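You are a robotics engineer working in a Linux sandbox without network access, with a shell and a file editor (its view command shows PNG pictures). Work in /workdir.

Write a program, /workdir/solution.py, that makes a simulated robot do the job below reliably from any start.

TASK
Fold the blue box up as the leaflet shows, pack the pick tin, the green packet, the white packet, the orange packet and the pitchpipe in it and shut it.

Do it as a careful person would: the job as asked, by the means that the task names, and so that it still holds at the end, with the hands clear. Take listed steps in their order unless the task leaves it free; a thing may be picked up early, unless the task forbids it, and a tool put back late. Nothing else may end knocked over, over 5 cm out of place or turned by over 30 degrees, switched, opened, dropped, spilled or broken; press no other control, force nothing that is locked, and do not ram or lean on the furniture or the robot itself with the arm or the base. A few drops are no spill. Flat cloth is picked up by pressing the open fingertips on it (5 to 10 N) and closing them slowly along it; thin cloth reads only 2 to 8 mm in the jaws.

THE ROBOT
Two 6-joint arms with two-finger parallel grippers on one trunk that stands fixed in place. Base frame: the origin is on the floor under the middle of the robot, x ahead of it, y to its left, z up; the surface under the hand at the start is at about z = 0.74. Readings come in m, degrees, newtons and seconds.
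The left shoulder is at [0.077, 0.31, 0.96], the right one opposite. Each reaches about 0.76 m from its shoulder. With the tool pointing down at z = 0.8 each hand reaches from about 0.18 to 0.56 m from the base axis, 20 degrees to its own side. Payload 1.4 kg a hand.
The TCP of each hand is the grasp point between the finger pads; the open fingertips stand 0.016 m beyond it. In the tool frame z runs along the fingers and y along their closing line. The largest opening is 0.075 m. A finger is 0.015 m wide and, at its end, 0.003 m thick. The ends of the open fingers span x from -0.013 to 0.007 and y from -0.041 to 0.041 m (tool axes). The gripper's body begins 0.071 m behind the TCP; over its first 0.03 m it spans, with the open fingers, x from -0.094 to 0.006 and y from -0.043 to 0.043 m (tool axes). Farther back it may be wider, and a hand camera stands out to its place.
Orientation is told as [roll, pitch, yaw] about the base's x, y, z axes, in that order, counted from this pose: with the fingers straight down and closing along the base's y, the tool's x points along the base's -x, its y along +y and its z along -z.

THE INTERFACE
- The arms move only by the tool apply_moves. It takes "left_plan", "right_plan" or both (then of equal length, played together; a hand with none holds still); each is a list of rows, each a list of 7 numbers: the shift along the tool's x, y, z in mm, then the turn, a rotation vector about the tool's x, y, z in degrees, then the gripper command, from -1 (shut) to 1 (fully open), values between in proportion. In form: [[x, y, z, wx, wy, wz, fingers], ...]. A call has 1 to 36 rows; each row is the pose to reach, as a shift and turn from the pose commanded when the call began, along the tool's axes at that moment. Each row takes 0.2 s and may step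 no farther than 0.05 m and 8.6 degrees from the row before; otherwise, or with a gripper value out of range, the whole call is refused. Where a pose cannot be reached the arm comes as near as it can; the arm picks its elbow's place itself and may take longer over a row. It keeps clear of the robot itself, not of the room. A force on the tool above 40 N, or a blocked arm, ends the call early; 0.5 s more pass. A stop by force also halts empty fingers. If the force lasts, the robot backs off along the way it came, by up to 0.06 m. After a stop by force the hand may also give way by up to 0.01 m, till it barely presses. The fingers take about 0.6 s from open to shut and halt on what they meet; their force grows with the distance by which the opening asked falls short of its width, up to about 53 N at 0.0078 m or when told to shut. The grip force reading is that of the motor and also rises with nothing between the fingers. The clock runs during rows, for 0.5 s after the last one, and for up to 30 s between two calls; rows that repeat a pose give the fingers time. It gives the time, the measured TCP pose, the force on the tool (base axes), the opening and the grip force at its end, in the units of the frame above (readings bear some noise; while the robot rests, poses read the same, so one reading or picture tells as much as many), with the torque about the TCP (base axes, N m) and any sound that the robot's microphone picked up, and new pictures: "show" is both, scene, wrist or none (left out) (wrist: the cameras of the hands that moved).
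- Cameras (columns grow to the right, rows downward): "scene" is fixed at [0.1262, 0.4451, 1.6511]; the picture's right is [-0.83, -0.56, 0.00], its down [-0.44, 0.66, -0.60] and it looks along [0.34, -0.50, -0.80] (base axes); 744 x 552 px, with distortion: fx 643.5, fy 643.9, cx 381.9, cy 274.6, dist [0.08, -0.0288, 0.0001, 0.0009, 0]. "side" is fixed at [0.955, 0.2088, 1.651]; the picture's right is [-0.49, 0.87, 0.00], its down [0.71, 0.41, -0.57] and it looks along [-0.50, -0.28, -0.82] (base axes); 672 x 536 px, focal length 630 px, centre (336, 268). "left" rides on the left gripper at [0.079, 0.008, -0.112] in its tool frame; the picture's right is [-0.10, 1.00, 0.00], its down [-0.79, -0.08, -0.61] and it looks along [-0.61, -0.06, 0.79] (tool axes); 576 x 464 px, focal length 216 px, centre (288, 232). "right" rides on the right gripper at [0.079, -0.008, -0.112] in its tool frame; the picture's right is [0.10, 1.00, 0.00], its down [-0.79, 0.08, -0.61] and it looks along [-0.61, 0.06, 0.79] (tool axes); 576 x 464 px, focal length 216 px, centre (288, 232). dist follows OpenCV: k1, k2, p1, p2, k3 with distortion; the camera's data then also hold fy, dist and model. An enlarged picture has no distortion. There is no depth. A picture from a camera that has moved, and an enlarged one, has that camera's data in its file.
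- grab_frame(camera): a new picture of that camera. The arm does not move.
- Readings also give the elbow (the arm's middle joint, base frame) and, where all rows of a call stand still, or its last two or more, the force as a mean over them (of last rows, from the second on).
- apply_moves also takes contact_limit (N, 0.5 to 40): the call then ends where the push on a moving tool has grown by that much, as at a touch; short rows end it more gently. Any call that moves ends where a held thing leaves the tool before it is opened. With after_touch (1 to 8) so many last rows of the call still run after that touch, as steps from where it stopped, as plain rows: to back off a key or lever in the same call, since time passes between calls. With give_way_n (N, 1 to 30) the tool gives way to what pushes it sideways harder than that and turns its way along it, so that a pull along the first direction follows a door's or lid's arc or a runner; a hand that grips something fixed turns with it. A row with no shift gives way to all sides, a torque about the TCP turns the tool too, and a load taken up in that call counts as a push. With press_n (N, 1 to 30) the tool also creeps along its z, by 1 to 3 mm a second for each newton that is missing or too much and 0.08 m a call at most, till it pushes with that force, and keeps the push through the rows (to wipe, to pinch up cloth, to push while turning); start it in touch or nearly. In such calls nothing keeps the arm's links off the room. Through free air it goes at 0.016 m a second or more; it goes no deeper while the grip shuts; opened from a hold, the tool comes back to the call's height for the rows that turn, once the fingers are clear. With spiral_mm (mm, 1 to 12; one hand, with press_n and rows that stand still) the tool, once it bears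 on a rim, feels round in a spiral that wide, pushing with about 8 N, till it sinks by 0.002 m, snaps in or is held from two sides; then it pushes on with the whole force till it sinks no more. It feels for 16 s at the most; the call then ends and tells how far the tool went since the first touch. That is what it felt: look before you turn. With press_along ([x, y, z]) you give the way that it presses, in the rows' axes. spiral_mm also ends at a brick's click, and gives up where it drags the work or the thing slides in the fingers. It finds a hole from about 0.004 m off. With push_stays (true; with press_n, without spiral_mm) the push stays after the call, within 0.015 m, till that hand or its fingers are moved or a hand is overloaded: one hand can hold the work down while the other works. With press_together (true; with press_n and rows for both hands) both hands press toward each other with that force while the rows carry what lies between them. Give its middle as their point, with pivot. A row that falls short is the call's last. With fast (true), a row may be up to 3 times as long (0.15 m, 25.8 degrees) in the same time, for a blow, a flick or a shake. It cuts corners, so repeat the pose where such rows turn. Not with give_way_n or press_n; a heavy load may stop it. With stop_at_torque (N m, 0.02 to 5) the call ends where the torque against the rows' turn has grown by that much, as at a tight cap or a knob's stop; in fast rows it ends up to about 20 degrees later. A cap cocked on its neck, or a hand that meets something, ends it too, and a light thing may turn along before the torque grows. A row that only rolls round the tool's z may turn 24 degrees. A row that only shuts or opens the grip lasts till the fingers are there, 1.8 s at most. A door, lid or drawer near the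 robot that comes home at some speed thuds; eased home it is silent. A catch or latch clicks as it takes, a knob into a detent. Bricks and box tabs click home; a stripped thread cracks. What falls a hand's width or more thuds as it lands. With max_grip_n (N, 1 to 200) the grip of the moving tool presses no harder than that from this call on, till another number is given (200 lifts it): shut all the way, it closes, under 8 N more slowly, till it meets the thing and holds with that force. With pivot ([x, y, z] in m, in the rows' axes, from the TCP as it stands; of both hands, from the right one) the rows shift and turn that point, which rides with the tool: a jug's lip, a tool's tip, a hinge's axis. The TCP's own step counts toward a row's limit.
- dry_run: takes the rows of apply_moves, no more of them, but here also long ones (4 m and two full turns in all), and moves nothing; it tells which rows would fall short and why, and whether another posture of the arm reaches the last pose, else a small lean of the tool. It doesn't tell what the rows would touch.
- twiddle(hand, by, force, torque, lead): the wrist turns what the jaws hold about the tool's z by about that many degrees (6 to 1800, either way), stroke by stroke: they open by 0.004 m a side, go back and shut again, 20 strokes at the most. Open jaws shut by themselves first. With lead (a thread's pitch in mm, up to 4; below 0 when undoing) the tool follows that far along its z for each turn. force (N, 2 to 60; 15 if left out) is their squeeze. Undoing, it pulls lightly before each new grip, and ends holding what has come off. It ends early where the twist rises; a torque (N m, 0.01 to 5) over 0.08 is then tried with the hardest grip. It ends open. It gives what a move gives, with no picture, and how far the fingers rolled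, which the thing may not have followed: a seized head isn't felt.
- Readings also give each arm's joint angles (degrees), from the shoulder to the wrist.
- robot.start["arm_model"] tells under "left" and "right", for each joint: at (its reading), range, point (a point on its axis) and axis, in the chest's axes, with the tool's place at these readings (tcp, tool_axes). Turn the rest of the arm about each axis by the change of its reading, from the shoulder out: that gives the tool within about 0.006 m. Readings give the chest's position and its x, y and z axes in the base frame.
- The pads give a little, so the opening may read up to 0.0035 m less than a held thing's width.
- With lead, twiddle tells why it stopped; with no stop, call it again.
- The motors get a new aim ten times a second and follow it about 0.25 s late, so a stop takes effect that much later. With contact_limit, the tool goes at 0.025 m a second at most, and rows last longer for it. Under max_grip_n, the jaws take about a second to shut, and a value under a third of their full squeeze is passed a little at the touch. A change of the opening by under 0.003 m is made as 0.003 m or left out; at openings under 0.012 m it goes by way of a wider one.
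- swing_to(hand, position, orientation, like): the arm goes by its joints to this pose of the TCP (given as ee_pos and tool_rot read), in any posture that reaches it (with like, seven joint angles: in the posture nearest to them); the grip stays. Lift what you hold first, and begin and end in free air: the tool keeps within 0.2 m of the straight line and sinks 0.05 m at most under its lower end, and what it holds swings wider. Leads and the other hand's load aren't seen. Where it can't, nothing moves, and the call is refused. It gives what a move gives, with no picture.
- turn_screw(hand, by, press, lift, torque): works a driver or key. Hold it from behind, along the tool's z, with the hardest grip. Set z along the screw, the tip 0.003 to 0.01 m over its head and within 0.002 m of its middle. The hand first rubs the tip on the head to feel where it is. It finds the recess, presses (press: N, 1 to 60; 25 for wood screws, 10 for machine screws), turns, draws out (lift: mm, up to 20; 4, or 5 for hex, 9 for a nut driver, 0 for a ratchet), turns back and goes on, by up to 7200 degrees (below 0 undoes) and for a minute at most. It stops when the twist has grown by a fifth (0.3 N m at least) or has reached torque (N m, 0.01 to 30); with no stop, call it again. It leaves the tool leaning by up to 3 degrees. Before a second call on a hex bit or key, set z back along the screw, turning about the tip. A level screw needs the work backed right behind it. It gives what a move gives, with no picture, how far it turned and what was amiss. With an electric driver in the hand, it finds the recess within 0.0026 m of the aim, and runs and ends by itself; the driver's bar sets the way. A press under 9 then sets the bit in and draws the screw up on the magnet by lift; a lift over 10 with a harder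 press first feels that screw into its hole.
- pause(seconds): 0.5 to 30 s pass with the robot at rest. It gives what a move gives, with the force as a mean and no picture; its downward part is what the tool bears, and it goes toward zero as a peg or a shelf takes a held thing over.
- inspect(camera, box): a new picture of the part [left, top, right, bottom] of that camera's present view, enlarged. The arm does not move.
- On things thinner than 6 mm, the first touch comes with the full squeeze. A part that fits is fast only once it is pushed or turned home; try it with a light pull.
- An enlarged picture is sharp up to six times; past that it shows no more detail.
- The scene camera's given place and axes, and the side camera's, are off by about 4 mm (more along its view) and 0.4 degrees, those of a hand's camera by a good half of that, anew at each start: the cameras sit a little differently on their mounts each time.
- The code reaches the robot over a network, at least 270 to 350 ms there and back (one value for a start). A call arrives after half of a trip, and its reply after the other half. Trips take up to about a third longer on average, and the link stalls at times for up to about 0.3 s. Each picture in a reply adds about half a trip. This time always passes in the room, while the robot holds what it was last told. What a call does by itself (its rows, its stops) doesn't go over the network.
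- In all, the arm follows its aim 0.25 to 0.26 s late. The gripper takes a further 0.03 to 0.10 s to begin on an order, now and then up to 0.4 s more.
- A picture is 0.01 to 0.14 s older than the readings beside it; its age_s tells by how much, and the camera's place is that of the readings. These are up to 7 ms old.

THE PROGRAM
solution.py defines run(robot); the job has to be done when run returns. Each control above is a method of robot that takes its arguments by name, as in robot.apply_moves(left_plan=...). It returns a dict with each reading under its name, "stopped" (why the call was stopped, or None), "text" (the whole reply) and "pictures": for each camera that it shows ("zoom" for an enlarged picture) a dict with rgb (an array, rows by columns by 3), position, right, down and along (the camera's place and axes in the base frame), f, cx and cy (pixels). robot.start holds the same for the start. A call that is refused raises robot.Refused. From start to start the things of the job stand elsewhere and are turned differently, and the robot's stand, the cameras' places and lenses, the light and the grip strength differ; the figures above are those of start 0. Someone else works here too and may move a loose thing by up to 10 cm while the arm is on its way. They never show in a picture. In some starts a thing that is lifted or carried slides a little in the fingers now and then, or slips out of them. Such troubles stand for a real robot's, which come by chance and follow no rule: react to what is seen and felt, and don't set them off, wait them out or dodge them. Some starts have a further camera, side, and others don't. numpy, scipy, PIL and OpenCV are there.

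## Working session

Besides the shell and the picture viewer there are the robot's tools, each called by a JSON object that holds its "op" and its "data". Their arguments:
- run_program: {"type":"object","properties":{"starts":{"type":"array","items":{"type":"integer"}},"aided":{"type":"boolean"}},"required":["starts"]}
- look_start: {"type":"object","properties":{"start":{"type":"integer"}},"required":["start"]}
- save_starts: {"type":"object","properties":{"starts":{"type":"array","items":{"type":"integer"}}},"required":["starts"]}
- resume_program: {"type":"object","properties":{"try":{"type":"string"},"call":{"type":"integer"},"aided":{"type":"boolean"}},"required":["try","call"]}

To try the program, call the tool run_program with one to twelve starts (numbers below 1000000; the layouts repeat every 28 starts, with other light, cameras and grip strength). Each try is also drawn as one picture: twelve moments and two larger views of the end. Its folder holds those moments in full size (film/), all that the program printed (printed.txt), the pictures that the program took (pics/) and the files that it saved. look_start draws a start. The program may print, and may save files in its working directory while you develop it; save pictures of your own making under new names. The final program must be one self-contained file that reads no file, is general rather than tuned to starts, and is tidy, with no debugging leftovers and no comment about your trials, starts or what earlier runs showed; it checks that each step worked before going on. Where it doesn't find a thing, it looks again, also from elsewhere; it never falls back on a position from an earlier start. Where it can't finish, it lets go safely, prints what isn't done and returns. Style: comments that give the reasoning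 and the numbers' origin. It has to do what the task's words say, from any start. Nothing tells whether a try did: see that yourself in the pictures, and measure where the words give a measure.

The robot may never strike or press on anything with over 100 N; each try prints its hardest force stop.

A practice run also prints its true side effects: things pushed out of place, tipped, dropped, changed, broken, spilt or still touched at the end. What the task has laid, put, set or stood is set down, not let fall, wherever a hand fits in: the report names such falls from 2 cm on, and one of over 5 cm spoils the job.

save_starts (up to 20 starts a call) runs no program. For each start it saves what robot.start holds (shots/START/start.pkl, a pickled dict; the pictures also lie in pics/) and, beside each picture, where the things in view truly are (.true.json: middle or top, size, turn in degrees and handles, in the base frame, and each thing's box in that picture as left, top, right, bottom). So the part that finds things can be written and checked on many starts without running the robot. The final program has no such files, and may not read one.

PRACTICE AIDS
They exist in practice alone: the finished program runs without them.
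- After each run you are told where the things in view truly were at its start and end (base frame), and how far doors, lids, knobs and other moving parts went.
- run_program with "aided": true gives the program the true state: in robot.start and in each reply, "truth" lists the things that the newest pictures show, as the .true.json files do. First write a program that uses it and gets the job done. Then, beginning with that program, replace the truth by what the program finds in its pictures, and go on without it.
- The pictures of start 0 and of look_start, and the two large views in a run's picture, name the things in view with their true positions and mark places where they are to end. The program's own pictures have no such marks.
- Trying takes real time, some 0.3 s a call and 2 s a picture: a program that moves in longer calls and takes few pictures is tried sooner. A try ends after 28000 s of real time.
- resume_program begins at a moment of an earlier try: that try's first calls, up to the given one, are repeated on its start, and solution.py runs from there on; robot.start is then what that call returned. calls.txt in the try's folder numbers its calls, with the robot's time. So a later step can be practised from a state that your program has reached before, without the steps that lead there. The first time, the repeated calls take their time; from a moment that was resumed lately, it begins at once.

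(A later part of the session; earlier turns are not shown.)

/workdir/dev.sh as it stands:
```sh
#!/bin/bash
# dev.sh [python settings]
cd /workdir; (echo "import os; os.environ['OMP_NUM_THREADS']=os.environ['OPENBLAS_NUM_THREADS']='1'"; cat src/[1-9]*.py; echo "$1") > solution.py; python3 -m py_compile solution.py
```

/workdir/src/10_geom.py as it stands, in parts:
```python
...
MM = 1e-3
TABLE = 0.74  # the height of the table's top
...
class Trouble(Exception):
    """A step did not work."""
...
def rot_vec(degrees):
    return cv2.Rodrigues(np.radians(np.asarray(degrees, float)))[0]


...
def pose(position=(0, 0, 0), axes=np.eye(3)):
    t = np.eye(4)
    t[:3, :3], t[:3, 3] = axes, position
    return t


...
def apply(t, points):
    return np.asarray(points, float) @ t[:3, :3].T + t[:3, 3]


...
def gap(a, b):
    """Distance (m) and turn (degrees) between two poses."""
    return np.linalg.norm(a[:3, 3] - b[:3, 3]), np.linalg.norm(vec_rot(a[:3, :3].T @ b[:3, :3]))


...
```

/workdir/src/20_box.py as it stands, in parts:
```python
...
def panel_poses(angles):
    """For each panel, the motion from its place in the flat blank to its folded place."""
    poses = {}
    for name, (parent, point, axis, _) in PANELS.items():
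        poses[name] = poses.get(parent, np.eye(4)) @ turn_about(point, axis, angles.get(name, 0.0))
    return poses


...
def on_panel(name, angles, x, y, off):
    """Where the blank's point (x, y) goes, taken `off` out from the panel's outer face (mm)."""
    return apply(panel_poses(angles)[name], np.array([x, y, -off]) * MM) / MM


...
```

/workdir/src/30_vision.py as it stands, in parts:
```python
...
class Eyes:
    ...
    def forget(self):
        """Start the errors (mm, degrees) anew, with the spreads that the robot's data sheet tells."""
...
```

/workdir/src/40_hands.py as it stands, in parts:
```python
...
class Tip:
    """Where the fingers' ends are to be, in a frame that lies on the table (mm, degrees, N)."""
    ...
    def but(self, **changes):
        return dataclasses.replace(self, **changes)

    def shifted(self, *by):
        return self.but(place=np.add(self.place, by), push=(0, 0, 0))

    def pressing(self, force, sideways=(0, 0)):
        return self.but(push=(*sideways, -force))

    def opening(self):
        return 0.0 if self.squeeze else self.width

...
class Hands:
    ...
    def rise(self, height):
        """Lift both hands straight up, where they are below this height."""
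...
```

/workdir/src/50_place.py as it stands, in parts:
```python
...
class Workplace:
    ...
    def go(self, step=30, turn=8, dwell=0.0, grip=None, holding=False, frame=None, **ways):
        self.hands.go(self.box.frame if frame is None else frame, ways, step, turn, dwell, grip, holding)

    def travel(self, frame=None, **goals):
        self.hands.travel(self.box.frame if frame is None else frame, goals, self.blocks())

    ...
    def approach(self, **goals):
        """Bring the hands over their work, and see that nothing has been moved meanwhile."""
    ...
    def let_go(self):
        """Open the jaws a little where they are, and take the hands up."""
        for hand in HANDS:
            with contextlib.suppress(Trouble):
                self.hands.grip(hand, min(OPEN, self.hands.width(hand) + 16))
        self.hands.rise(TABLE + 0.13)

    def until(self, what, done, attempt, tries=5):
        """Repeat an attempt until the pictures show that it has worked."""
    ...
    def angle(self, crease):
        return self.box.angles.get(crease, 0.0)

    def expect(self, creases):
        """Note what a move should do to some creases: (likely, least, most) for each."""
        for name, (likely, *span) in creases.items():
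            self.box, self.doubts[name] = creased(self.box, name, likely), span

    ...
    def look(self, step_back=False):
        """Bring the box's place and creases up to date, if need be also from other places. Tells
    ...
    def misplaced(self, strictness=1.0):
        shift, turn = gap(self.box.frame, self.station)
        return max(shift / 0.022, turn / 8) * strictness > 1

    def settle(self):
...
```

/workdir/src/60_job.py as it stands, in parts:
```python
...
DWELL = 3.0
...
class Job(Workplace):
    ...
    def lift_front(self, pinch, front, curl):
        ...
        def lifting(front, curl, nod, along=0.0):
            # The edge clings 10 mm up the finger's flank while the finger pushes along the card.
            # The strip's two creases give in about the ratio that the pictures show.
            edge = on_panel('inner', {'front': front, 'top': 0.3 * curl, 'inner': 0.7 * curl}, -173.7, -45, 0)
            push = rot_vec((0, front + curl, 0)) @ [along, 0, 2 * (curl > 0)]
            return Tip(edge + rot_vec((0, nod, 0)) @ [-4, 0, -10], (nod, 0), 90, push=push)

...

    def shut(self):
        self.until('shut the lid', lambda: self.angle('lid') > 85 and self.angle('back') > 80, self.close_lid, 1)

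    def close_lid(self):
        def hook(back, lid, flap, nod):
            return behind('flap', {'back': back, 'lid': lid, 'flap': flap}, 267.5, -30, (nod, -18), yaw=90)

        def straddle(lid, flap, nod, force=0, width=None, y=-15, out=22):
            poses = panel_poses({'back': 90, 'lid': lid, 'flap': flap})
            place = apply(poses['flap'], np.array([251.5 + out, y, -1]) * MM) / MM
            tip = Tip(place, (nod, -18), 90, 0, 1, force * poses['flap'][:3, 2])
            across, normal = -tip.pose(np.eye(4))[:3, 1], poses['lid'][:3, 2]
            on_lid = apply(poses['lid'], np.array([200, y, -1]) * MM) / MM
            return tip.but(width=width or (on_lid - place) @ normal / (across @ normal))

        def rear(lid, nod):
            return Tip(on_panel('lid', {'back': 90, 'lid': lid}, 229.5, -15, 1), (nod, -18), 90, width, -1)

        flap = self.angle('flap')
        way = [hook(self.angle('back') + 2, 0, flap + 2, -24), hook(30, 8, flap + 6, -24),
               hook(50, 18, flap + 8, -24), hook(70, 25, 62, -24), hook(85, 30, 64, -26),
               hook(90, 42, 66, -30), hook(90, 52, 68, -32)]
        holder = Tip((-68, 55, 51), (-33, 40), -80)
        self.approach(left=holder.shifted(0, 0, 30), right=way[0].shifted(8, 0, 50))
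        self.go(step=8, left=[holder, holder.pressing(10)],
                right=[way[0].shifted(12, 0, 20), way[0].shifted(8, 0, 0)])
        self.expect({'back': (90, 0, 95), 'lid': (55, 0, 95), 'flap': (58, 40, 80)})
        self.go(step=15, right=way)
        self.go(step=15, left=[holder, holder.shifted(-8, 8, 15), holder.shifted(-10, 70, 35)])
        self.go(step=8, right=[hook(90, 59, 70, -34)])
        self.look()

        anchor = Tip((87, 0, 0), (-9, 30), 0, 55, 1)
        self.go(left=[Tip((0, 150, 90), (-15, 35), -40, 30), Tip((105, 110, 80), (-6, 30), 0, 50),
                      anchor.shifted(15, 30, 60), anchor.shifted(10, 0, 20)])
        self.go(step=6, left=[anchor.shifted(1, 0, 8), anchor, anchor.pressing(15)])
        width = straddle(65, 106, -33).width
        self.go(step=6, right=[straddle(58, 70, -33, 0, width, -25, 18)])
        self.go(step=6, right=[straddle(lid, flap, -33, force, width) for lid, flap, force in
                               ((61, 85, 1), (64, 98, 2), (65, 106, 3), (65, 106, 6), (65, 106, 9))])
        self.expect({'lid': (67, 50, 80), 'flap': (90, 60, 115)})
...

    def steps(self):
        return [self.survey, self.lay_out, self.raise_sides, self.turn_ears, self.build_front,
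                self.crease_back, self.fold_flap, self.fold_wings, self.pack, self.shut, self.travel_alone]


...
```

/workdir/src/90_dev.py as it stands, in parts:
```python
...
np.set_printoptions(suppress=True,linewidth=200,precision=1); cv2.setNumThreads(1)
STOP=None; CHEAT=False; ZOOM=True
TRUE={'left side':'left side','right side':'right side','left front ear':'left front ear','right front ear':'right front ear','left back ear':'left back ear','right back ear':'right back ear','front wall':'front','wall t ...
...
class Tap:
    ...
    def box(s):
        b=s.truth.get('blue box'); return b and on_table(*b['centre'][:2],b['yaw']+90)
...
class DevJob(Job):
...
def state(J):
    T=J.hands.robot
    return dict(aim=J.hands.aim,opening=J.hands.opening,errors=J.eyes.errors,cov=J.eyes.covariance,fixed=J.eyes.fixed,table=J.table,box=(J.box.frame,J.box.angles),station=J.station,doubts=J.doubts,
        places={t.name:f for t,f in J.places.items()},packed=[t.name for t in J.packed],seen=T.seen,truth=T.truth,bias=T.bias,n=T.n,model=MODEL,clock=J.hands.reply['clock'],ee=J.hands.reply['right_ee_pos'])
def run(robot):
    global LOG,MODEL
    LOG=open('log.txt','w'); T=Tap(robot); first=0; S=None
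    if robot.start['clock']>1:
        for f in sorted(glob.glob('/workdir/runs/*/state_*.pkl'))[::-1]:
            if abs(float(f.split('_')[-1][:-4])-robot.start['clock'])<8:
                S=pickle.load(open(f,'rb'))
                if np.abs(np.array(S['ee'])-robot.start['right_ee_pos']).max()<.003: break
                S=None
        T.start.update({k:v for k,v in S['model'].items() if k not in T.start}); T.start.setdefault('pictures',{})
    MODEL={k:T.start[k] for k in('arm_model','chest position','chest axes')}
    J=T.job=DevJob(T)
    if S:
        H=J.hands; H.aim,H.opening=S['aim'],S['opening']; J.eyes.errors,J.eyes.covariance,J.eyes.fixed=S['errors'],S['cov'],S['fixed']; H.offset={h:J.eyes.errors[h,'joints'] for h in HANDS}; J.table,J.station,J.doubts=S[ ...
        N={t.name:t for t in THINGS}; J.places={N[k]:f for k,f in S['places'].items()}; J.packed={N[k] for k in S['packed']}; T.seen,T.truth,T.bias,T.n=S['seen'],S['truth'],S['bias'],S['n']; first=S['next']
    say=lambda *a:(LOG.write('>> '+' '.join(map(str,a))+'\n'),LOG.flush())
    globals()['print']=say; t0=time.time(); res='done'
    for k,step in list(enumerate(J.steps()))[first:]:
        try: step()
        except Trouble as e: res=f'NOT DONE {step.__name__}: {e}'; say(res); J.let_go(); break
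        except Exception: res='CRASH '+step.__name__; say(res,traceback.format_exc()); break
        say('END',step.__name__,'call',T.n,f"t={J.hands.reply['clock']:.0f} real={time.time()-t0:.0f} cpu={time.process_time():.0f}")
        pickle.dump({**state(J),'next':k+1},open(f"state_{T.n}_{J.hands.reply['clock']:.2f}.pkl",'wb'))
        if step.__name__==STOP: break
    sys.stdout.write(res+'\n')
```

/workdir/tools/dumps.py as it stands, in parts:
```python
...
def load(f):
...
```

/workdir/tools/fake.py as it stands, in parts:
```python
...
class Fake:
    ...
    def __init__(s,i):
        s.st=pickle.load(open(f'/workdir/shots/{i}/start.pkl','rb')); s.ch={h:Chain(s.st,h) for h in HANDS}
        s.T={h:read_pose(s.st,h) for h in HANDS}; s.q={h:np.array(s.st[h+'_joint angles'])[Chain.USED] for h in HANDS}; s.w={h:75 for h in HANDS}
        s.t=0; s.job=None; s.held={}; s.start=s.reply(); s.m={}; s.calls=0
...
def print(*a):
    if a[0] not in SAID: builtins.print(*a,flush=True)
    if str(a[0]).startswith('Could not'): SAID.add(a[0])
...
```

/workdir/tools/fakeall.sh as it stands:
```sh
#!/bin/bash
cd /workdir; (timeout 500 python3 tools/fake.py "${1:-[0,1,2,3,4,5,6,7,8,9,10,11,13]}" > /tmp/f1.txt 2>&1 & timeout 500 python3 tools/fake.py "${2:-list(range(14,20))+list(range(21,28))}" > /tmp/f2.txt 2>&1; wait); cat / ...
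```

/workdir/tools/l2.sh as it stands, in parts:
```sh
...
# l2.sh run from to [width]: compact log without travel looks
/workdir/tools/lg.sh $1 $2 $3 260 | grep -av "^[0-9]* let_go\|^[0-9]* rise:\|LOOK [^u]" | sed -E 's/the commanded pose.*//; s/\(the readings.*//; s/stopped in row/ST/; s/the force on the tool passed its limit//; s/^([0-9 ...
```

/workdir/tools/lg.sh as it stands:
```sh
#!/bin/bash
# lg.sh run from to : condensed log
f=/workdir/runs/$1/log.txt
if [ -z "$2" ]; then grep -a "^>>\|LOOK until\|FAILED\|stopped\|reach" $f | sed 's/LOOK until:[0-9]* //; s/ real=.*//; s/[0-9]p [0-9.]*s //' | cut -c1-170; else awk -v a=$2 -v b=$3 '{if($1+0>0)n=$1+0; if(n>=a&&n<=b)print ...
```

```bash
cd /workdir && python3 - <<'E'
import sys; sys.path.insert(0,'tools'); from sub import sub
sub('60_job.py',[(("    def shut(self):","    def steps(self):"),
'''    def shut(self):
        def attempt():
            try:
                if self.angle('back') + self.angle('lid') < 165:  # else the flap holds it, so is in
                    self.swing_lid()
                    self.tuck_flap()
                else:
                    self.approach(right=self.on_lid(90, 0, 0).shifted(0, 0, 70))
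                self.press_lid()
            finally:
                self.expect({'back': (88, 0, 95), 'flap': (88, 30, 115), 'lid': (92, 0, 95)})

        self.until('shut the lid', lambda: self.angle('back') > 80 and self.angle('back') + self.angle('lid') > 176,
                   attempt)

    def swing_lid(self):
        """The right hand hooks a finger behind the flap and draws the lid over the box, while the left
        one holds the front wall down. The lid stays nearly in line with the back wall until that
        stands, so that the wings pass over the ears."""
        def hook(back, lid, flap, nod):
            # At first the flap's end lies on the finger's flank, and later the finger's end on the flap.
            slope = max(back + lid + flap, 90 - nod)
            end = on_panel('flap', {'back': back, 'lid': lid, 'flap': flap}, 289.9, -30, 0)
            return Tip(end + rot_vec((0, -slope, 0)) @ [-22, 0, -4], (nod, -18), 90)

        now = [self.angle(name) for name in ('back', 'lid', 'flap')]
        way = [hook(*np.maximum(now, angles), nod) for *angles, nod in (
            (0, 0, 0, -24), (20, 4, 54, -24), (34, 9, 56, -24), (50, 18, 58, -24), (70, 25, 62, -24),
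            (85, 30, 64, -26), (90, 42, 66, -30), (90, 52, 68, -32))]
        holder = Tip((-68, 55, 51), (-33, 40), -80)
        self.approach(left=holder.shifted(0, 0, 30), right=way[0].shifted(6, 0, 50))
        self.go(step=8, left=[holder, holder.pressing(10)],
                right=[way[0].shifted(6, 0, 25), way[0].shifted(10, 0, 0)])
        self.expect({'back': (90, 0, 95), 'flap': (58, 30, 80), 'lid': (55, 0, 95)})
        self.go(step=15, right=way)
        self.go(step=15, left=[holder, holder.shifted(-8, 8, 15), holder.shifted(-10, 70, 35)])
        self.go(step=8, right=[hook(90, 59, 70, -34)])
        self.look()
        if self.angle('back') < 75 or self.angle('lid') < 45:
            raise Trouble('the lid has not come along')

    @staticmethod
    def on_lid(lid, nod, width):
        """The rear finger on the lid, 22 mm from the flap."""
        return Tip(on_panel('lid', {'back': 90, 'lid': lid}, 229.5, -15, 1), (nod, -18), 90, width, -1)

    def tuck_flap(self):
        """The open jaws straddle the corner between lid and flap, and bend the flap to 106 degrees,
        which lets its end pass behind the front wall. The left hand stands behind the box as a stop."""
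        def straddle(lid, flap, nod, force=0, width=None, y=-15, out=22):
            poses = panel_poses({'back': 90, 'lid': lid, 'flap': flap})
            place = apply(poses['flap'], np.array([251.5 + out, y, -1]) * MM) / MM
            tip = Tip(place, (nod, -18), 90, 0, 1, force * poses['flap'][:3, 2])
            across, normal = -tip.pose(np.eye(4))[:3, 1], poses['lid'][:3, 2]
            on_lid = apply(poses['lid'], np.array([200, y, -1]) * MM) / MM
            return tip.but(width=width or (on_lid - place) @ normal / (across @ normal))

        stop, width = Tip((87, 0, 0), (-9, 30), 0, 55, 1), straddle(65, 106, -33).width
        self.go(left=[Tip((0, 150, 90), (-15, 35), -40, 30), Tip((105, 110, 80), (-6, 30), 0, 50),
                      stop.shifted(15, 30, 60), stop.shifted(10, 0, 20)])
        self.go(step=6, left=[stop.shifted(1, 0, 8), stop, stop.pressing(15)])
        self.go(step=6, right=[straddle(58, 70, -33, 0, width, -25, 18)])
        self.go(step=6, right=[straddle(lid, flap, -33, force, width) for lid, flap, force in
                               ((61, 85, 1), (64, 98, 2), (65, 106, 3), (65, 106, 6), (65, 106, 9))])
        self.expect({'flap': (100, 60, 115), 'lid': (67, 50, 80)})
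        self.look()
        self.go(step=6, right=[straddle(lid, 106, 32 - lid, 9) for lid in (70, 75, 79)])
        self.expect({'flap': (104, 60, 115), 'lid': (76, 50, 90)})
        self.look()
        self.go(step=15, left=[stop.shifted(3, 0, 5), stop.shifted(10, 10, 20),
                               stop.shifted(15, 60, 60), Tip((100, 130, 90), (-10, 20), 0, 50)])
        self.go(step=6, right=[self.on_lid(80, -25, width), self.on_lid(81, -8, width)])

    def press_lid(self):
        """The flap's spring against the inner wall keeps the lid where it is pressed to."""
        width = self.hands.opening['right']
        shut = self.on_lid(90, 0, width)
        self.go(step=6, dwell=DWELL, right=[self.on_lid(86, 0, width), shut.pressing(8)])
        self.go(step=15, right=[shut.shifted(0, 0, 10), shut.shifted(0, -30, 80), shut.shifted(-20, -40, 170)])

''')])
sub('50_place.py',[("self.hands.rise(TABLE + 0.13)","self.hands.rise(TABLE + 0.2)")])
E
./dev.sh "STOP=None"
```

```text
(no output)
```

{"op": "resume_program", "data": {"try": "078_start4", "call": 417, "aided": true}}

```text
start 4: the program ran to its end; ended at 810 s after 68 calls; force stops 1, the hardest at 47 N; side effects: none; picture: runs/079_start4/film.png
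truly, at the start (base frame, m): blue box middle [0.386, -0.065, 0.741], turned -100.0 degrees; pick tin middle [0.33, 0.201, 0.748], turned -133.0 degrees; blue box inside top [0.388, -0.065, 0.743], turned -100.0 degrees; green packet middle [0.545, 0.166, 0.749], turned 96.0 degrees; white packet middle [0.426, 0.125, 0.748], turned -156.0 degrees; orange packet middle [0.357, -0.264, 0.75], turned 94.0 degrees; pitchpipe middle [0.432, -0.356, 0.748], turned 138.0 degrees; hand brush middle [0.405, 0.385, 0.889], turned -88.0 degrees; blue box right side middle [0.368, -0.173, 0.741], turned to 0.0 degrees (shut 90.0, open 0.0); blue box right front ear middle [0.272, -0.157, 0.741], turned to -0.0 degrees (shut 90.0, open 0.0); blue box right back ear middle [0.461, -0.189, 0.741], turned to 0.0 degrees (shut 90.0, open 0.0); blue box front wall middle [0.292, -0.049, 0.741], turned to -0.0 degrees (shut 90.0, open 0.0); blue box wall top middle [0.266, -0.044, 0.741], turned to -0.0 degrees (shut 90.0, open 0.0); blue box back wall middle [0.48, -0.081, 0.741], turned to -0.0 degrees (shut 90.0, open 0.0); blue box inner wall middle [0.24, -0.04, 0.741], turned to -0.0 degrees (shut 90.0, open 0.0); blue box right lid wing middle [0.555, -0.195, 0.741], turned to 0.0 degrees (shut 90.0, open 0.0)
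truly, at the end (base frame, m): blue box middle [0.357, -0.085, 0.741], turned -86.0 degrees; blue box lid flap middle [0.299, -0.089, 0.807], turned to 89.1 degrees (shut 90.0, open 0.0); blue box lid middle [0.368, -0.084, 0.807], turned to 78.3 degrees (shut 90.0, open 0.0); blue box wall top middle [0.289, -0.09, 0.788], turned to 92.3 degrees (shut 90.0, open 0.0); blue box right lid wing middle [0.367, -0.166, 0.79], turned to 90.6 degrees (shut 90.0, open 0.0); blue box inner wall middle [0.293, -0.09, 0.765], turned to 86.8 degrees (shut 90.0, open 0.0); blue box front wall middle [0.285, -0.09, 0.765], turned to 89.4 degrees (shut 90.0, open 0.0); blue box left lid wing middle [0.354, -0.005, 0.791], turned to 97.7 degrees (shut 90.0, open 0.0); blue box right side middle [0.364, -0.171, 0.765], turned to 89.4 degrees (shut 90.0, open 0.0); blue box left side middle [0.35, 0.002, 0.765], turned to 89.4 degrees (shut 90.0, open 0.0); blue box back wall middle [0.43, -0.079, 0.765], turned to 85.7 degrees (shut 90.0, open 0.0); blue box right back ear middle [0.43, -0.14, 0.765], turned to 89.3 degrees (shut 90.0, open 0.0); hand brush middle [0.405, 0.385, 0.889], turned -88.0 degrees
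truly, parts that move: blue box right side turns from 90 (shut) to 0 (open) degrees: 0 at the start, 0 to 90 on the way, 89.4 at the end; blue box right front ear turns from 90 (shut) to 0 (open) degrees: -0 at the start, -0 to 89.6 on the way, 89.6 at the end; blue box right back ear turns from 90 (shut) to 0 (open) degrees: 0 at the start, 0 to 90.6 on the way, 89.3 at the end; blue box front wall turns from 90 (shut) to 0 (open) degrees: -0 at the start, -0 to 89.4 on the way, 89.4 at the end; blue box wall top turns from 90 (shut) to 0 (open) degrees: -0 at the start, -0 to 92.3 on the way, 92.3 at the end; blue box back wall turns from 90 (shut) to 0 (open) degrees: -0 at the start, -0 to 90.5 on the way, 85.7 at the end; blue box inner wall turns from 90 (shut) to 0 (open) degrees: -0 at the start, -0 to 89.2 on the way, 86.8 at the end; blue box right lid wing turns from 90 (shut) to 0 (open) degrees: 0 at the start, 0 to 91.3 on the way, 90.6 at the end
NOT DONE shut: could not shut the lid
```

```bash
cd /workdir; tools/lg.sh 079_start4 418 500 220 | sed 's/the commanded pose.*//' | cut -c1-190; ls runs/079_start4/pics | head -50 | tr '\n' ' '
```

```text
418 swing_lid:1900 l(-67,57,80)w0F(-1,0,4) r(288,-31,97)w0F(-1,0,-2) box(-1,1,1)0/0 
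422 LOOK swing_lid:1900 4p 0.4s 979/874 e(-1,1)0.3 s(-6,-1)1 inner:101(89)
423 swing_lid:1901 l(-67,54,52)w0F(1,-1,5) r(292,-30,51)w0F(-4,-2,1) box(-1,1,1)0/0 
424 swing_lid:1904 l(-67,55,52)w0F(1,0,7) box(-2,1,1)0/0 flap:53 lid:52 
425 swing_lid:1905 l(-78,125,86)w0F(1,-3,-2) box(-2,1,1)0/0 
426 swing_lid:1906 l(-78,125,86)w0F(2,-2,-2) r(-58,-28,113)w0F(0,0,2) box(-2,1,1)0/0 lid:59 
430 LOOK swing_lid:1907 4p 1.8s 719/558 e(-1,0)0.3 s(-7,-0)1 inner:101(89) back:92(11) lid:59(59) flap:54(53)
431 tuck_flap:1928 l(95,-23,32)w54F(-7,4,1) r(-57,-29,113)w0F(0,-2,2) box(-1,0,1)0/0 back:90 
432 tuck_flap:1930 l(85,-20,12)w53F(0,5,23) box(-1,0,1)0/0 
433 tuck_flap:1931 l(85,-20,12)w53F(0,5,24) r(-47,-28,116)w29F(-3,0,2) box(-1,0,1)0/0 flap:62 
434 tuck_flap:1932 l(85,-20,12)w54F(2,4,23) r(-41,-28,91)w29F(-7,-4,0) box(1,-3,1)2/0 flap:94 lid:68 
438 LOOK tuck_flap:1935 4p 0.6s 442/380 e(0,1)0.5 s(-5,-4)3 inner:101(89) lid:65(68) flap:103(94)
439 tuck_flap:1936 l(85,-21,15)w53F(1,5,24) r(-45,-26,67)w29F(-4,-2,3) box(1,-1,1)2/0 flap:109 lid:79 
443 LOOK tuck_flap:1938 4p 0.6s 450/352 e(-0,1)0.1 s(-4,-6)5 inner:100(89) lid:77(79) flap:116(109)
444 tuck_flap:1939 l(100,129,87)w51F(4,-2,0) r(-41,-14,74)w29F(-1,-2,0) box(9,5,1)4/0 flap:89 back:86 
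445 tuck_flap:1941 r(-34,-11,76)w30F(-5,-2,18) box(11,5,1)4/0 
446 press_lid:1947 l(100,130,86)w51F(0,0,0) r(-33,-11,78)w30F(-3,-1,16) box(11,5,1)4/0 top:92 inner:87 stopped in row 4 (right hand): the force on the tool passed its limit at 47 N (the read
>> Could not shut the lid (stopped in row 4 (right hand): the force on the tool passed its limit at 47 N (the readings are from after the stop); 
447 let_go:1106 l(99,130,86)w67F(0,-1,-1) box(11,5,1)4/0 
448 let_go:1106 r(-34,-11,76)w46F(-2,-1,10) box(11,5,1)4/0 
449 rise:983 box(11,5,1)4/0 
>> 450 RESYNC right confirm_aim:995
454 LOOK until:1120 4p 1.7s 486/386 e(-0,1)-0.3 s(7,-1)9 top:86(92) inner:100(87) back:85(86) lid:80(79) flap:70(89)
>> Could not shut the lid (no hand reaches a side of the box); looking again.
455 let_go:1106 box(-0,1,1)-0/0 
456 let_go:1106 box(-0,1,1)-0/0 
457 rise:983 box(-0,1,1)-0/0 
461 LOOK until:1120 4p 0.4s 493/452 e(-0,0)-0.4 s(7,-0)9 inner:101(87) flap:77(89)
>> Could not shut the lid (no hand reaches a side of the box); looking again.
462 let_go:1106 box(-0,0,1)-0/0 
463 let_go:1106 box(-0,0,1)-0/0 
464 rise:983 box(-0,0,1)-0/0 
468 LOOK until:1120 4p 0.4s 492/452 e(-0,0)-0.4 s(7,-0)9 inner:101(87) flap:77(89) rfe:84(90)
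>> Could not shut the lid (no hand reaches a side of the box); looking again.
469 let_go:1106 box(-0,0,1)-0/0 
470 let_go:1106 box(-0,0,1)-0/0 
471 rise:983 box(-0,0,1)-0/0 
475 LOOK until:1120 4p 0.4s 496/454 e(-1,0)-0.4 s(7,-0)9 inner:100(87) flap:77(89) rfe:83(90)
>> Could not shut the lid (no hand reaches a side of the box); looking again.
476 let_go:1106 box(-1,0,1)-0/0 
477 let_go:1106 box(-1,0,1)-0/0 
478 rise:983 box(-1,0,1)-0/0 
482 LOOK until:1120 4p 0.4s 486/450 e(-0,0)-0.5 s(7,-0)9 inner:100(87) flap:77(89) rfe:83(90)
>> NOT DONE shut: could not shut the lid
483 let_go:1106 box(-0,0,1)-0/0 
484 let_go:1106 box(-0,0,1)-0/0 
485 rise:983 box(-0,0,1)-0/0 
473_right.json 473_right.png 475_side.json 475_side.png 476_scene.json 476_scene.png 477_left.json 477_left.png 478_right.json 478_right.png 483_side.json 483_side.png 484_scene.json 484_scene.png 485_left.json 485_left.png 486_right.json 486_right.png 491_side.json 491_side.png 492_scene.json 492_scene.png 493_left.json 493_left.png 494_right.json 494_right.png 496_side.json 496_side.png 497_scene.json 497_scene.png 498_left.json 498_left.png 499_right.json 499_right.png 507_side.json 507_side.png 508_scene.json 508_scene.png 509_left.json 509_left.png 510_right.json 510_right.png 514_side.json 514_side.png 515_scene.json 515_scene.png 516_left.json 516_left.png 517_right.json 517_right.png 
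```

```bash
cd /workdir && python3 - <<'E'
import sys; sys.path.insert(0,'tools'); from sub import sub
sub('60_job.py',[(("    def shut(self):","    def swing_lid(self):"),
'''    def shut(self):
        def closure():
            return self.angle('back') + self.angle('lid')

        def attempt():
            try:
                if closure() < 155:
                    self.swing_lid()
                else:  # it stays so low only where the flap's end is caught on or behind the front wall
                    self.approach(right=self.straddle(self.angle('lid'), 85).shifted(-8, 0, 45))
                if closure() < 170:
                    self.tuck_flap()
                self.press_lid()
            finally:
                self.expect({'back': (88, 0, 95), 'flap': (88, 30, 115), 'lid': (92, 0, 95)})

        self.until('shut the lid', lambda: closure() > 176 and self.angle('back') > 80, attempt)

'''),
(("    @staticmethod\n    def on_lid","    def steps(self):"),
'''    @staticmethod
    def straddle(lid, flap, force=0):
        """Open jaws astride the corner of lid and flap, the front finger's end 22 mm down the flap. At a
        flap of 106 degrees the rear one just touches the lid, and keeps the push from opening it."""
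        angles = {'back': 90, 'lid': lid, 'flap': flap}
        return Tip(on_panel('flap', angles, 273.5, -15, 1), (min(32 - lid, -33), -18), 90, 29, 1,
                   force * panel_poses(angles)['flap'][:3, 2])

    @staticmethod
    def on_lid(lid, nod):
        """The rear finger's end on the lid, 22 mm from the flap."""
        return Tip(on_panel('lid', {'back': 90, 'lid': lid}, 229.5, -15, 1), (nod, -18), 90, 34, -1)

    def tuck_flap(self):
        """Bend the flap so far that its end passes behind the front wall (98 degrees is the least), and
        lower it in. That takes 10 N, so the left hand stands behind the box as a stop."""
        stop, now = Tip((87, 0, 0), (-9, 30), 0, 55, 1), max(58, self.angle('lid'))
        self.travel(left=stop.shifted(15, 30, 60))
        self.go(left=[stop.shifted(10, 0, 20)])
        self.go(step=6, left=[stop.shifted(1, 0, 8), stop, stop.pressing(15)])
        self.go(step=6, right=[self.straddle(now, 68).shifted(0, -5, 3)])
        self.go(step=6, dwell=1, right=[self.straddle(max(now, lid), flap, force) for lid, flap, force in
                                        ((61, 85, 1), (64, 98, 2), (65, 106, 3), (65, 106, 11))])
        self.expect({'flap': (100, 60, 115), 'lid': (max(now, 67), 50, 85)})
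        self.look()
        self.go(step=4, right=[self.straddle(lid, 106, 11) for lid in (70, 75, 79) if lid > min(now, 78)])
        self.go(step=4, right=[self.straddle(80, 100, 2), self.on_lid(82, -28).pressing(2)])
        self.go(step=15, left=[stop.shifted(3, 0, 5), stop.shifted(10, 10, 20),
                               stop.shifted(15, 60, 60), Tip((100, 130, 90), (-10, 20), 0, 50)])
        self.go(step=6, right=[self.on_lid(83, -8).pressing(2)])

    def press_lid(self):
        """The flap's spring against the inner wall keeps the lid where it is pressed to."""
        shut = self.on_lid(90, 0)
        self.go(step=6, dwell=DWELL, right=[self.on_lid(85, 0), shut.pressing(10)])
        self.go(step=15, right=[shut.shifted(0, 0, 10), shut.shifted(0, -30, 80), shut.shifted(-20, -40, 170)])

''')])
sub('50_place.py',[("""        shift, turn = gap(self.box.frame, self.station)
        return max(""","""        shift, turn = gap(self.box.frame, self.station)
        closing = self.angle('lid') > 20  # then no hand can get at a side, so it is left where it is
        return not closing and max(""")])
E
./dev.sh "STOP=None"; tools/fakeall.sh '[4,7]' '[2,1]'
```

```text
4 0 0 537s 196 4 T12 ^15 pi:100 ^57 ^57 ^57 ^57 ^57 | lock_front/hands:-2
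7 0 -0.1 621s 233 7 T12 ^15 pi:80 ^26 gr:200 ^15 wh:72 ^57 ^57 ^15 wh:100 ^57 ^15 or:161 ^57 ^57 | carry*/brush:6 carry/bench:6 carry/brush:3 sweep/brush:4 lock_front/hands:1 sweep/ease left:-6
2 0.05 -0.05 622s 234 6 T8 ^15 pi:126 ^15 gr:45 ^15 wh:40 ^15 pi:100 ^57 ^57 ^15 wh:261 ^57 ^57 ^57 | sweep/brush:7 lock_front/hands:-1 sweep/ease left:-6
1 -0.05 -0.05 559s 204 4 T8 ^15 wh:85 ^26 pi:141 ^57 ^57 ^57 ^57 ^57 | lock_front/hands:-1
```

{"op": "resume_program", "data": {"try": "078_start4", "call": 417, "aided": true}}

```text
start 4: the program ran to its end; ended at 767 s after 33 calls; force stops 0; side effects: none; picture: runs/080_start4/film.png
truly, at the start (base frame, m): blue box middle [0.386, -0.065, 0.741], turned -100.0 degrees; pick tin middle [0.33, 0.201, 0.748], turned -133.0 degrees; blue box inside top [0.388, -0.065, 0.743], turned -100.0 degrees; green packet middle [0.545, 0.166, 0.749], turned 96.0 degrees; white packet middle [0.426, 0.125, 0.748], turned -156.0 degrees; orange packet middle [0.357, -0.264, 0.75], turned 94.0 degrees; pitchpipe middle [0.432, -0.356, 0.748], turned 138.0 degrees; hand brush middle [0.405, 0.385, 0.889], turned -88.0 degrees; blue box right side middle [0.368, -0.173, 0.741], turned to 0.0 degrees (shut 90.0, open 0.0); blue box right front ear middle [0.272, -0.157, 0.741], turned to -0.0 degrees (shut 90.0, open 0.0); blue box right back ear middle [0.461, -0.189, 0.741], turned to 0.0 degrees (shut 90.0, open 0.0); blue box front wall middle [0.292, -0.049, 0.741], turned to -0.0 degrees (shut 90.0, open 0.0); blue box wall top middle [0.266, -0.044, 0.741], turned to -0.0 degrees (shut 90.0, open 0.0); blue box back wall middle [0.48, -0.081, 0.741], turned to -0.0 degrees (shut 90.0, open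 0.0); blue box inner wall middle [0.24, -0.04, 0.741], turned to -0.0 degrees (shut 90.0, open 0.0); blue box right lid wing middle [0.555, -0.195, 0.741], turned to 0.0 degrees (shut 90.0, open 0.0)
truly, at the end (base frame, m): blue box inside top [0.346, -0.089, 0.743], turned -90.0 degrees; hand brush middle [0.405, 0.385, 0.889], turned -88.0 degrees; blue box right lid wing middle [0.349, -0.171, 0.77], turned to 91.2 degrees (shut 90.0, open 0.0); blue box right side middle [0.344, -0.176, 0.765], turned to 89.3 degrees (shut 90.0, open 0.0); blue box wall top middle [0.276, -0.089, 0.789], turned to 89.9 degrees (shut 90.0, open 0.0); blue box lid middle [0.351, -0.089, 0.788], turned to 92.8 degrees (shut 90.0, open 0.0); blue box lid flap middle [0.284, -0.089, 0.769], turned to 86.8 degrees (shut 90.0, open 0.0); blue box front wall middle [0.272, -0.089, 0.765], turned to 89.4 degrees (shut 90.0, open 0.0); blue box inner wall middle [0.279, -0.089, 0.765], turned to 89.2 degrees (shut 90.0, open 0.0); sponge middle [0.402, 0.675, 0.866]; blue box back wall middle [0.417, -0.089, 0.765], turned to 87.4 degrees (shut 90.0, open 0.0); blue box left lid wing middle [0.348, -0.01, 0.771], turned to 98.3 degrees (shut 90.0, open 0.0); sanding block middle [0.485, 0.675, 0.865], turned -84.0 degrees; blue box left side middle [0.344, -0.002, 0.765], turned to 89.3 degrees (shut 90.0, open 0.0); maple blank middle [0.574, 0.57, 0.862], turned -90.0 degrees; black test lead middle [0.675, 0.49, 0.855]
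truly, parts that move: blue box right side turns from 90 (shut) to 0 (open) degrees: 0 at the start, 0 to 89.3 on the way, 89.3 at the end; blue box right front ear turns from 90 (shut) to 0 (open) degrees: -0 at the start, -0 to 89.6 on the way, 89.6 at the end; blue box right back ear turns from 90 (shut) to 0 (open) degrees: 0 at the start, 0 to 90.9 on the way, 90 at the end; blue box front wall turns from 90 (shut) to 0 (open) degrees: -0 at the start, -0 to 89.4 on the way, 89.4 at the end; blue box wall top turns from 90 (shut) to 0 (open) degrees: -0 at the start, -0 to 90 on the way, 89.9 at the end; blue box back wall turns from 90 (shut) to 0 (open) degrees: -0 at the start, -0 to 90.5 on the way, 87.4 at the end; blue box inner wall turns from 90 (shut) to 0 (open) degrees: -0 at the start, -0 to 89.2 on the way, 89.2 at the end; blue box right lid wing turns from 90 (shut) to 0 (open) degrees: 0 at the start, 0 to 91.2 on the way, 91.2 at the end
done
```

```bash
cd /workdir; tools/lg.sh 080_start4 418 500 220 | sed 's/the commanded pose.*//' | cut -c1-190
```

```text
418 swing_lid:1904 l(-68,58,79)w0F(0,0,3) r(287,-32,98)w0F(8,3,0) box(-1,1,1)0/0 
422 LOOK swing_lid:1904 4p 0.4s 985/886 e(-1,1)0.3 s(-6,-1)1 inner:101(89)
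423 swing_lid:1905 l(-68,54,52)w0F(1,1,8) r(292,-30,51)w0F(0,0,1) box(-1,1,1)0/0 
424 swing_lid:1908 l(-68,54,52)w0F(1,1,8) box(-2,-0,1)-1/0 flap:54 lid:52 
425 swing_lid:1909 l(-78,125,86)w0F(2,-4,-2) box(-2,1,1)0/0 
426 swing_lid:1910 l(-78,125,86)w0F(1,-2,0) r(-59,-28,113)w0F(0,1,4) box(-2,1,1)0/0 lid:59 
430 LOOK swing_lid:1911 4p 1.8s 728/566 e(-1,0)0.4 s(-7,-0)1 inner:101(89) back:91(11) lid:59(59) flap:54(54)
431 tuck_flap:1932 l(102,8,73)w55F(0,1,2) r(-57,-29,113)w0F(0,-1,2) box(-1,0,1)0/0 back:90 
432 tuck_flap:1933 l(95,-22,33)w55F(-5,4,1) box(-1,0,1)0/0 
433 tuck_flap:1934 l(85,-19,12)w54F(1,6,24) box(-1,0,1)0/0 
434 tuck_flap:1935 l(85,-19,12)w54F(1,6,26) r(-50,-23,116)w29F(-1,-2,-1) box(-1,0,1)0/0 flap:59 
435 tuck_flap:1936 l(85,-19,12)w54F(1,6,24) r(-32,-27,98)w29F(-3,1,2) box(3,-5,1)4/0 flap:107 lid:61 
439 LOOK tuck_flap:1939 4p 0.7s 440/390 e(-0,1)0.2 s(-4,-6)5 inner:102(89) lid:58(61) flap:117(107)
440 tuck_flap:1940 l(82,-19,15)w54F(1,5,24) r(-39,-19,74)w29F(-3,-1,3) box(-0,1,1)0/0 flap:122 lid:72 
441 tuck_flap:1941 l(82,-19,15)w54F(0,6,24) r(-50,-15,59)w32F(0,0,0) box(-0,1,1)0/0 flap:95 lid:82 
442 tuck_flap:1942 l(99,130,86)w49F(1,-1,-1) box(-2,1,1)0/0 
443 tuck_flap:1944 l(99,129,86)w49F(2,-1,-1) r(-52,-14,63)w32F(-1,-1,0) box(-2,1,1)0/0 flap:93 lid:84 back:88 
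444 press_lid:1949 l(99,130,86)w49F(2,0,-2) r(-59,-18,49)w32F(1,1,7) box(-2,1,1)0/0 flap:87 lid:93 
445 press_lid:1950 l(99,130,87)w49F(1,-1,-1) box(-2,1,1)0/0 rbe:90 
449 LOOK until:1120 4p 1.7s 575/523 e(-1,0)-0.1 s(-5,-5)5 inner:101(89) back:87(88) lid:93(93) flap:67(87)
>> END shut call 449 t=758 real=121 cpu=5
450 run:2077 box(-1,0,1)-0/0 
>> END travel_alone call 450 t=767 real=125 cpu=6
```

```bash
cd /workdir && python3 - <<'E'
import sys; sys.path.insert(0,'tools'); from sub import sub
sub('60_job.py',[("Tip((87, 0, 0), (-9, 30), 0, 55, 1)","Tip((86, 0, 0), (-9, 30), -4, 55, 1)"),("(65, 106, 11))","(65, 106, 10))"),("self.straddle(lid, 106, 11)","self.straddle(lid, 106, 10)")])
import pickle
print([i for i in range(32) if 'side' not in pickle.load(open(f'shots/{i}/start.pkl','rb'))['pictures']])
E
./dev.sh "STOP=None"
```

```text
[]
```

```bash
cd /workdir && python3 - <<'E'
import sys; sys.path.insert(0,'tools'); from sub import sub
sub('90_dev.py',[("    J=T.job=DevJob(T)\n","    J=T.job=DevJob(T)\n    if not S and NOSIDE(round(robot.start['right_ee_pos'][0]*1e4)): J.eyes.fixed=['scene']; J.eyes.forget(); LOG.write('>> NOSIDE\\n')\n"),("STOP=None; CHEAT","NOSIDE=lambda k:k%2; STOP=None; CHEAT")])
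import pickle
print([i for i in range(32) if round(pickle.load(open(f'shots/{i}/start.pkl','rb'))['right_ee_pos'][0]*1e4)%2])
E
./dev.sh "STOP=None"
```

```text
[0, 2, 3, 5, 6, 8, 9, 10, 11, 13, 15, 18, 23, 25, 26, 28, 30]
```

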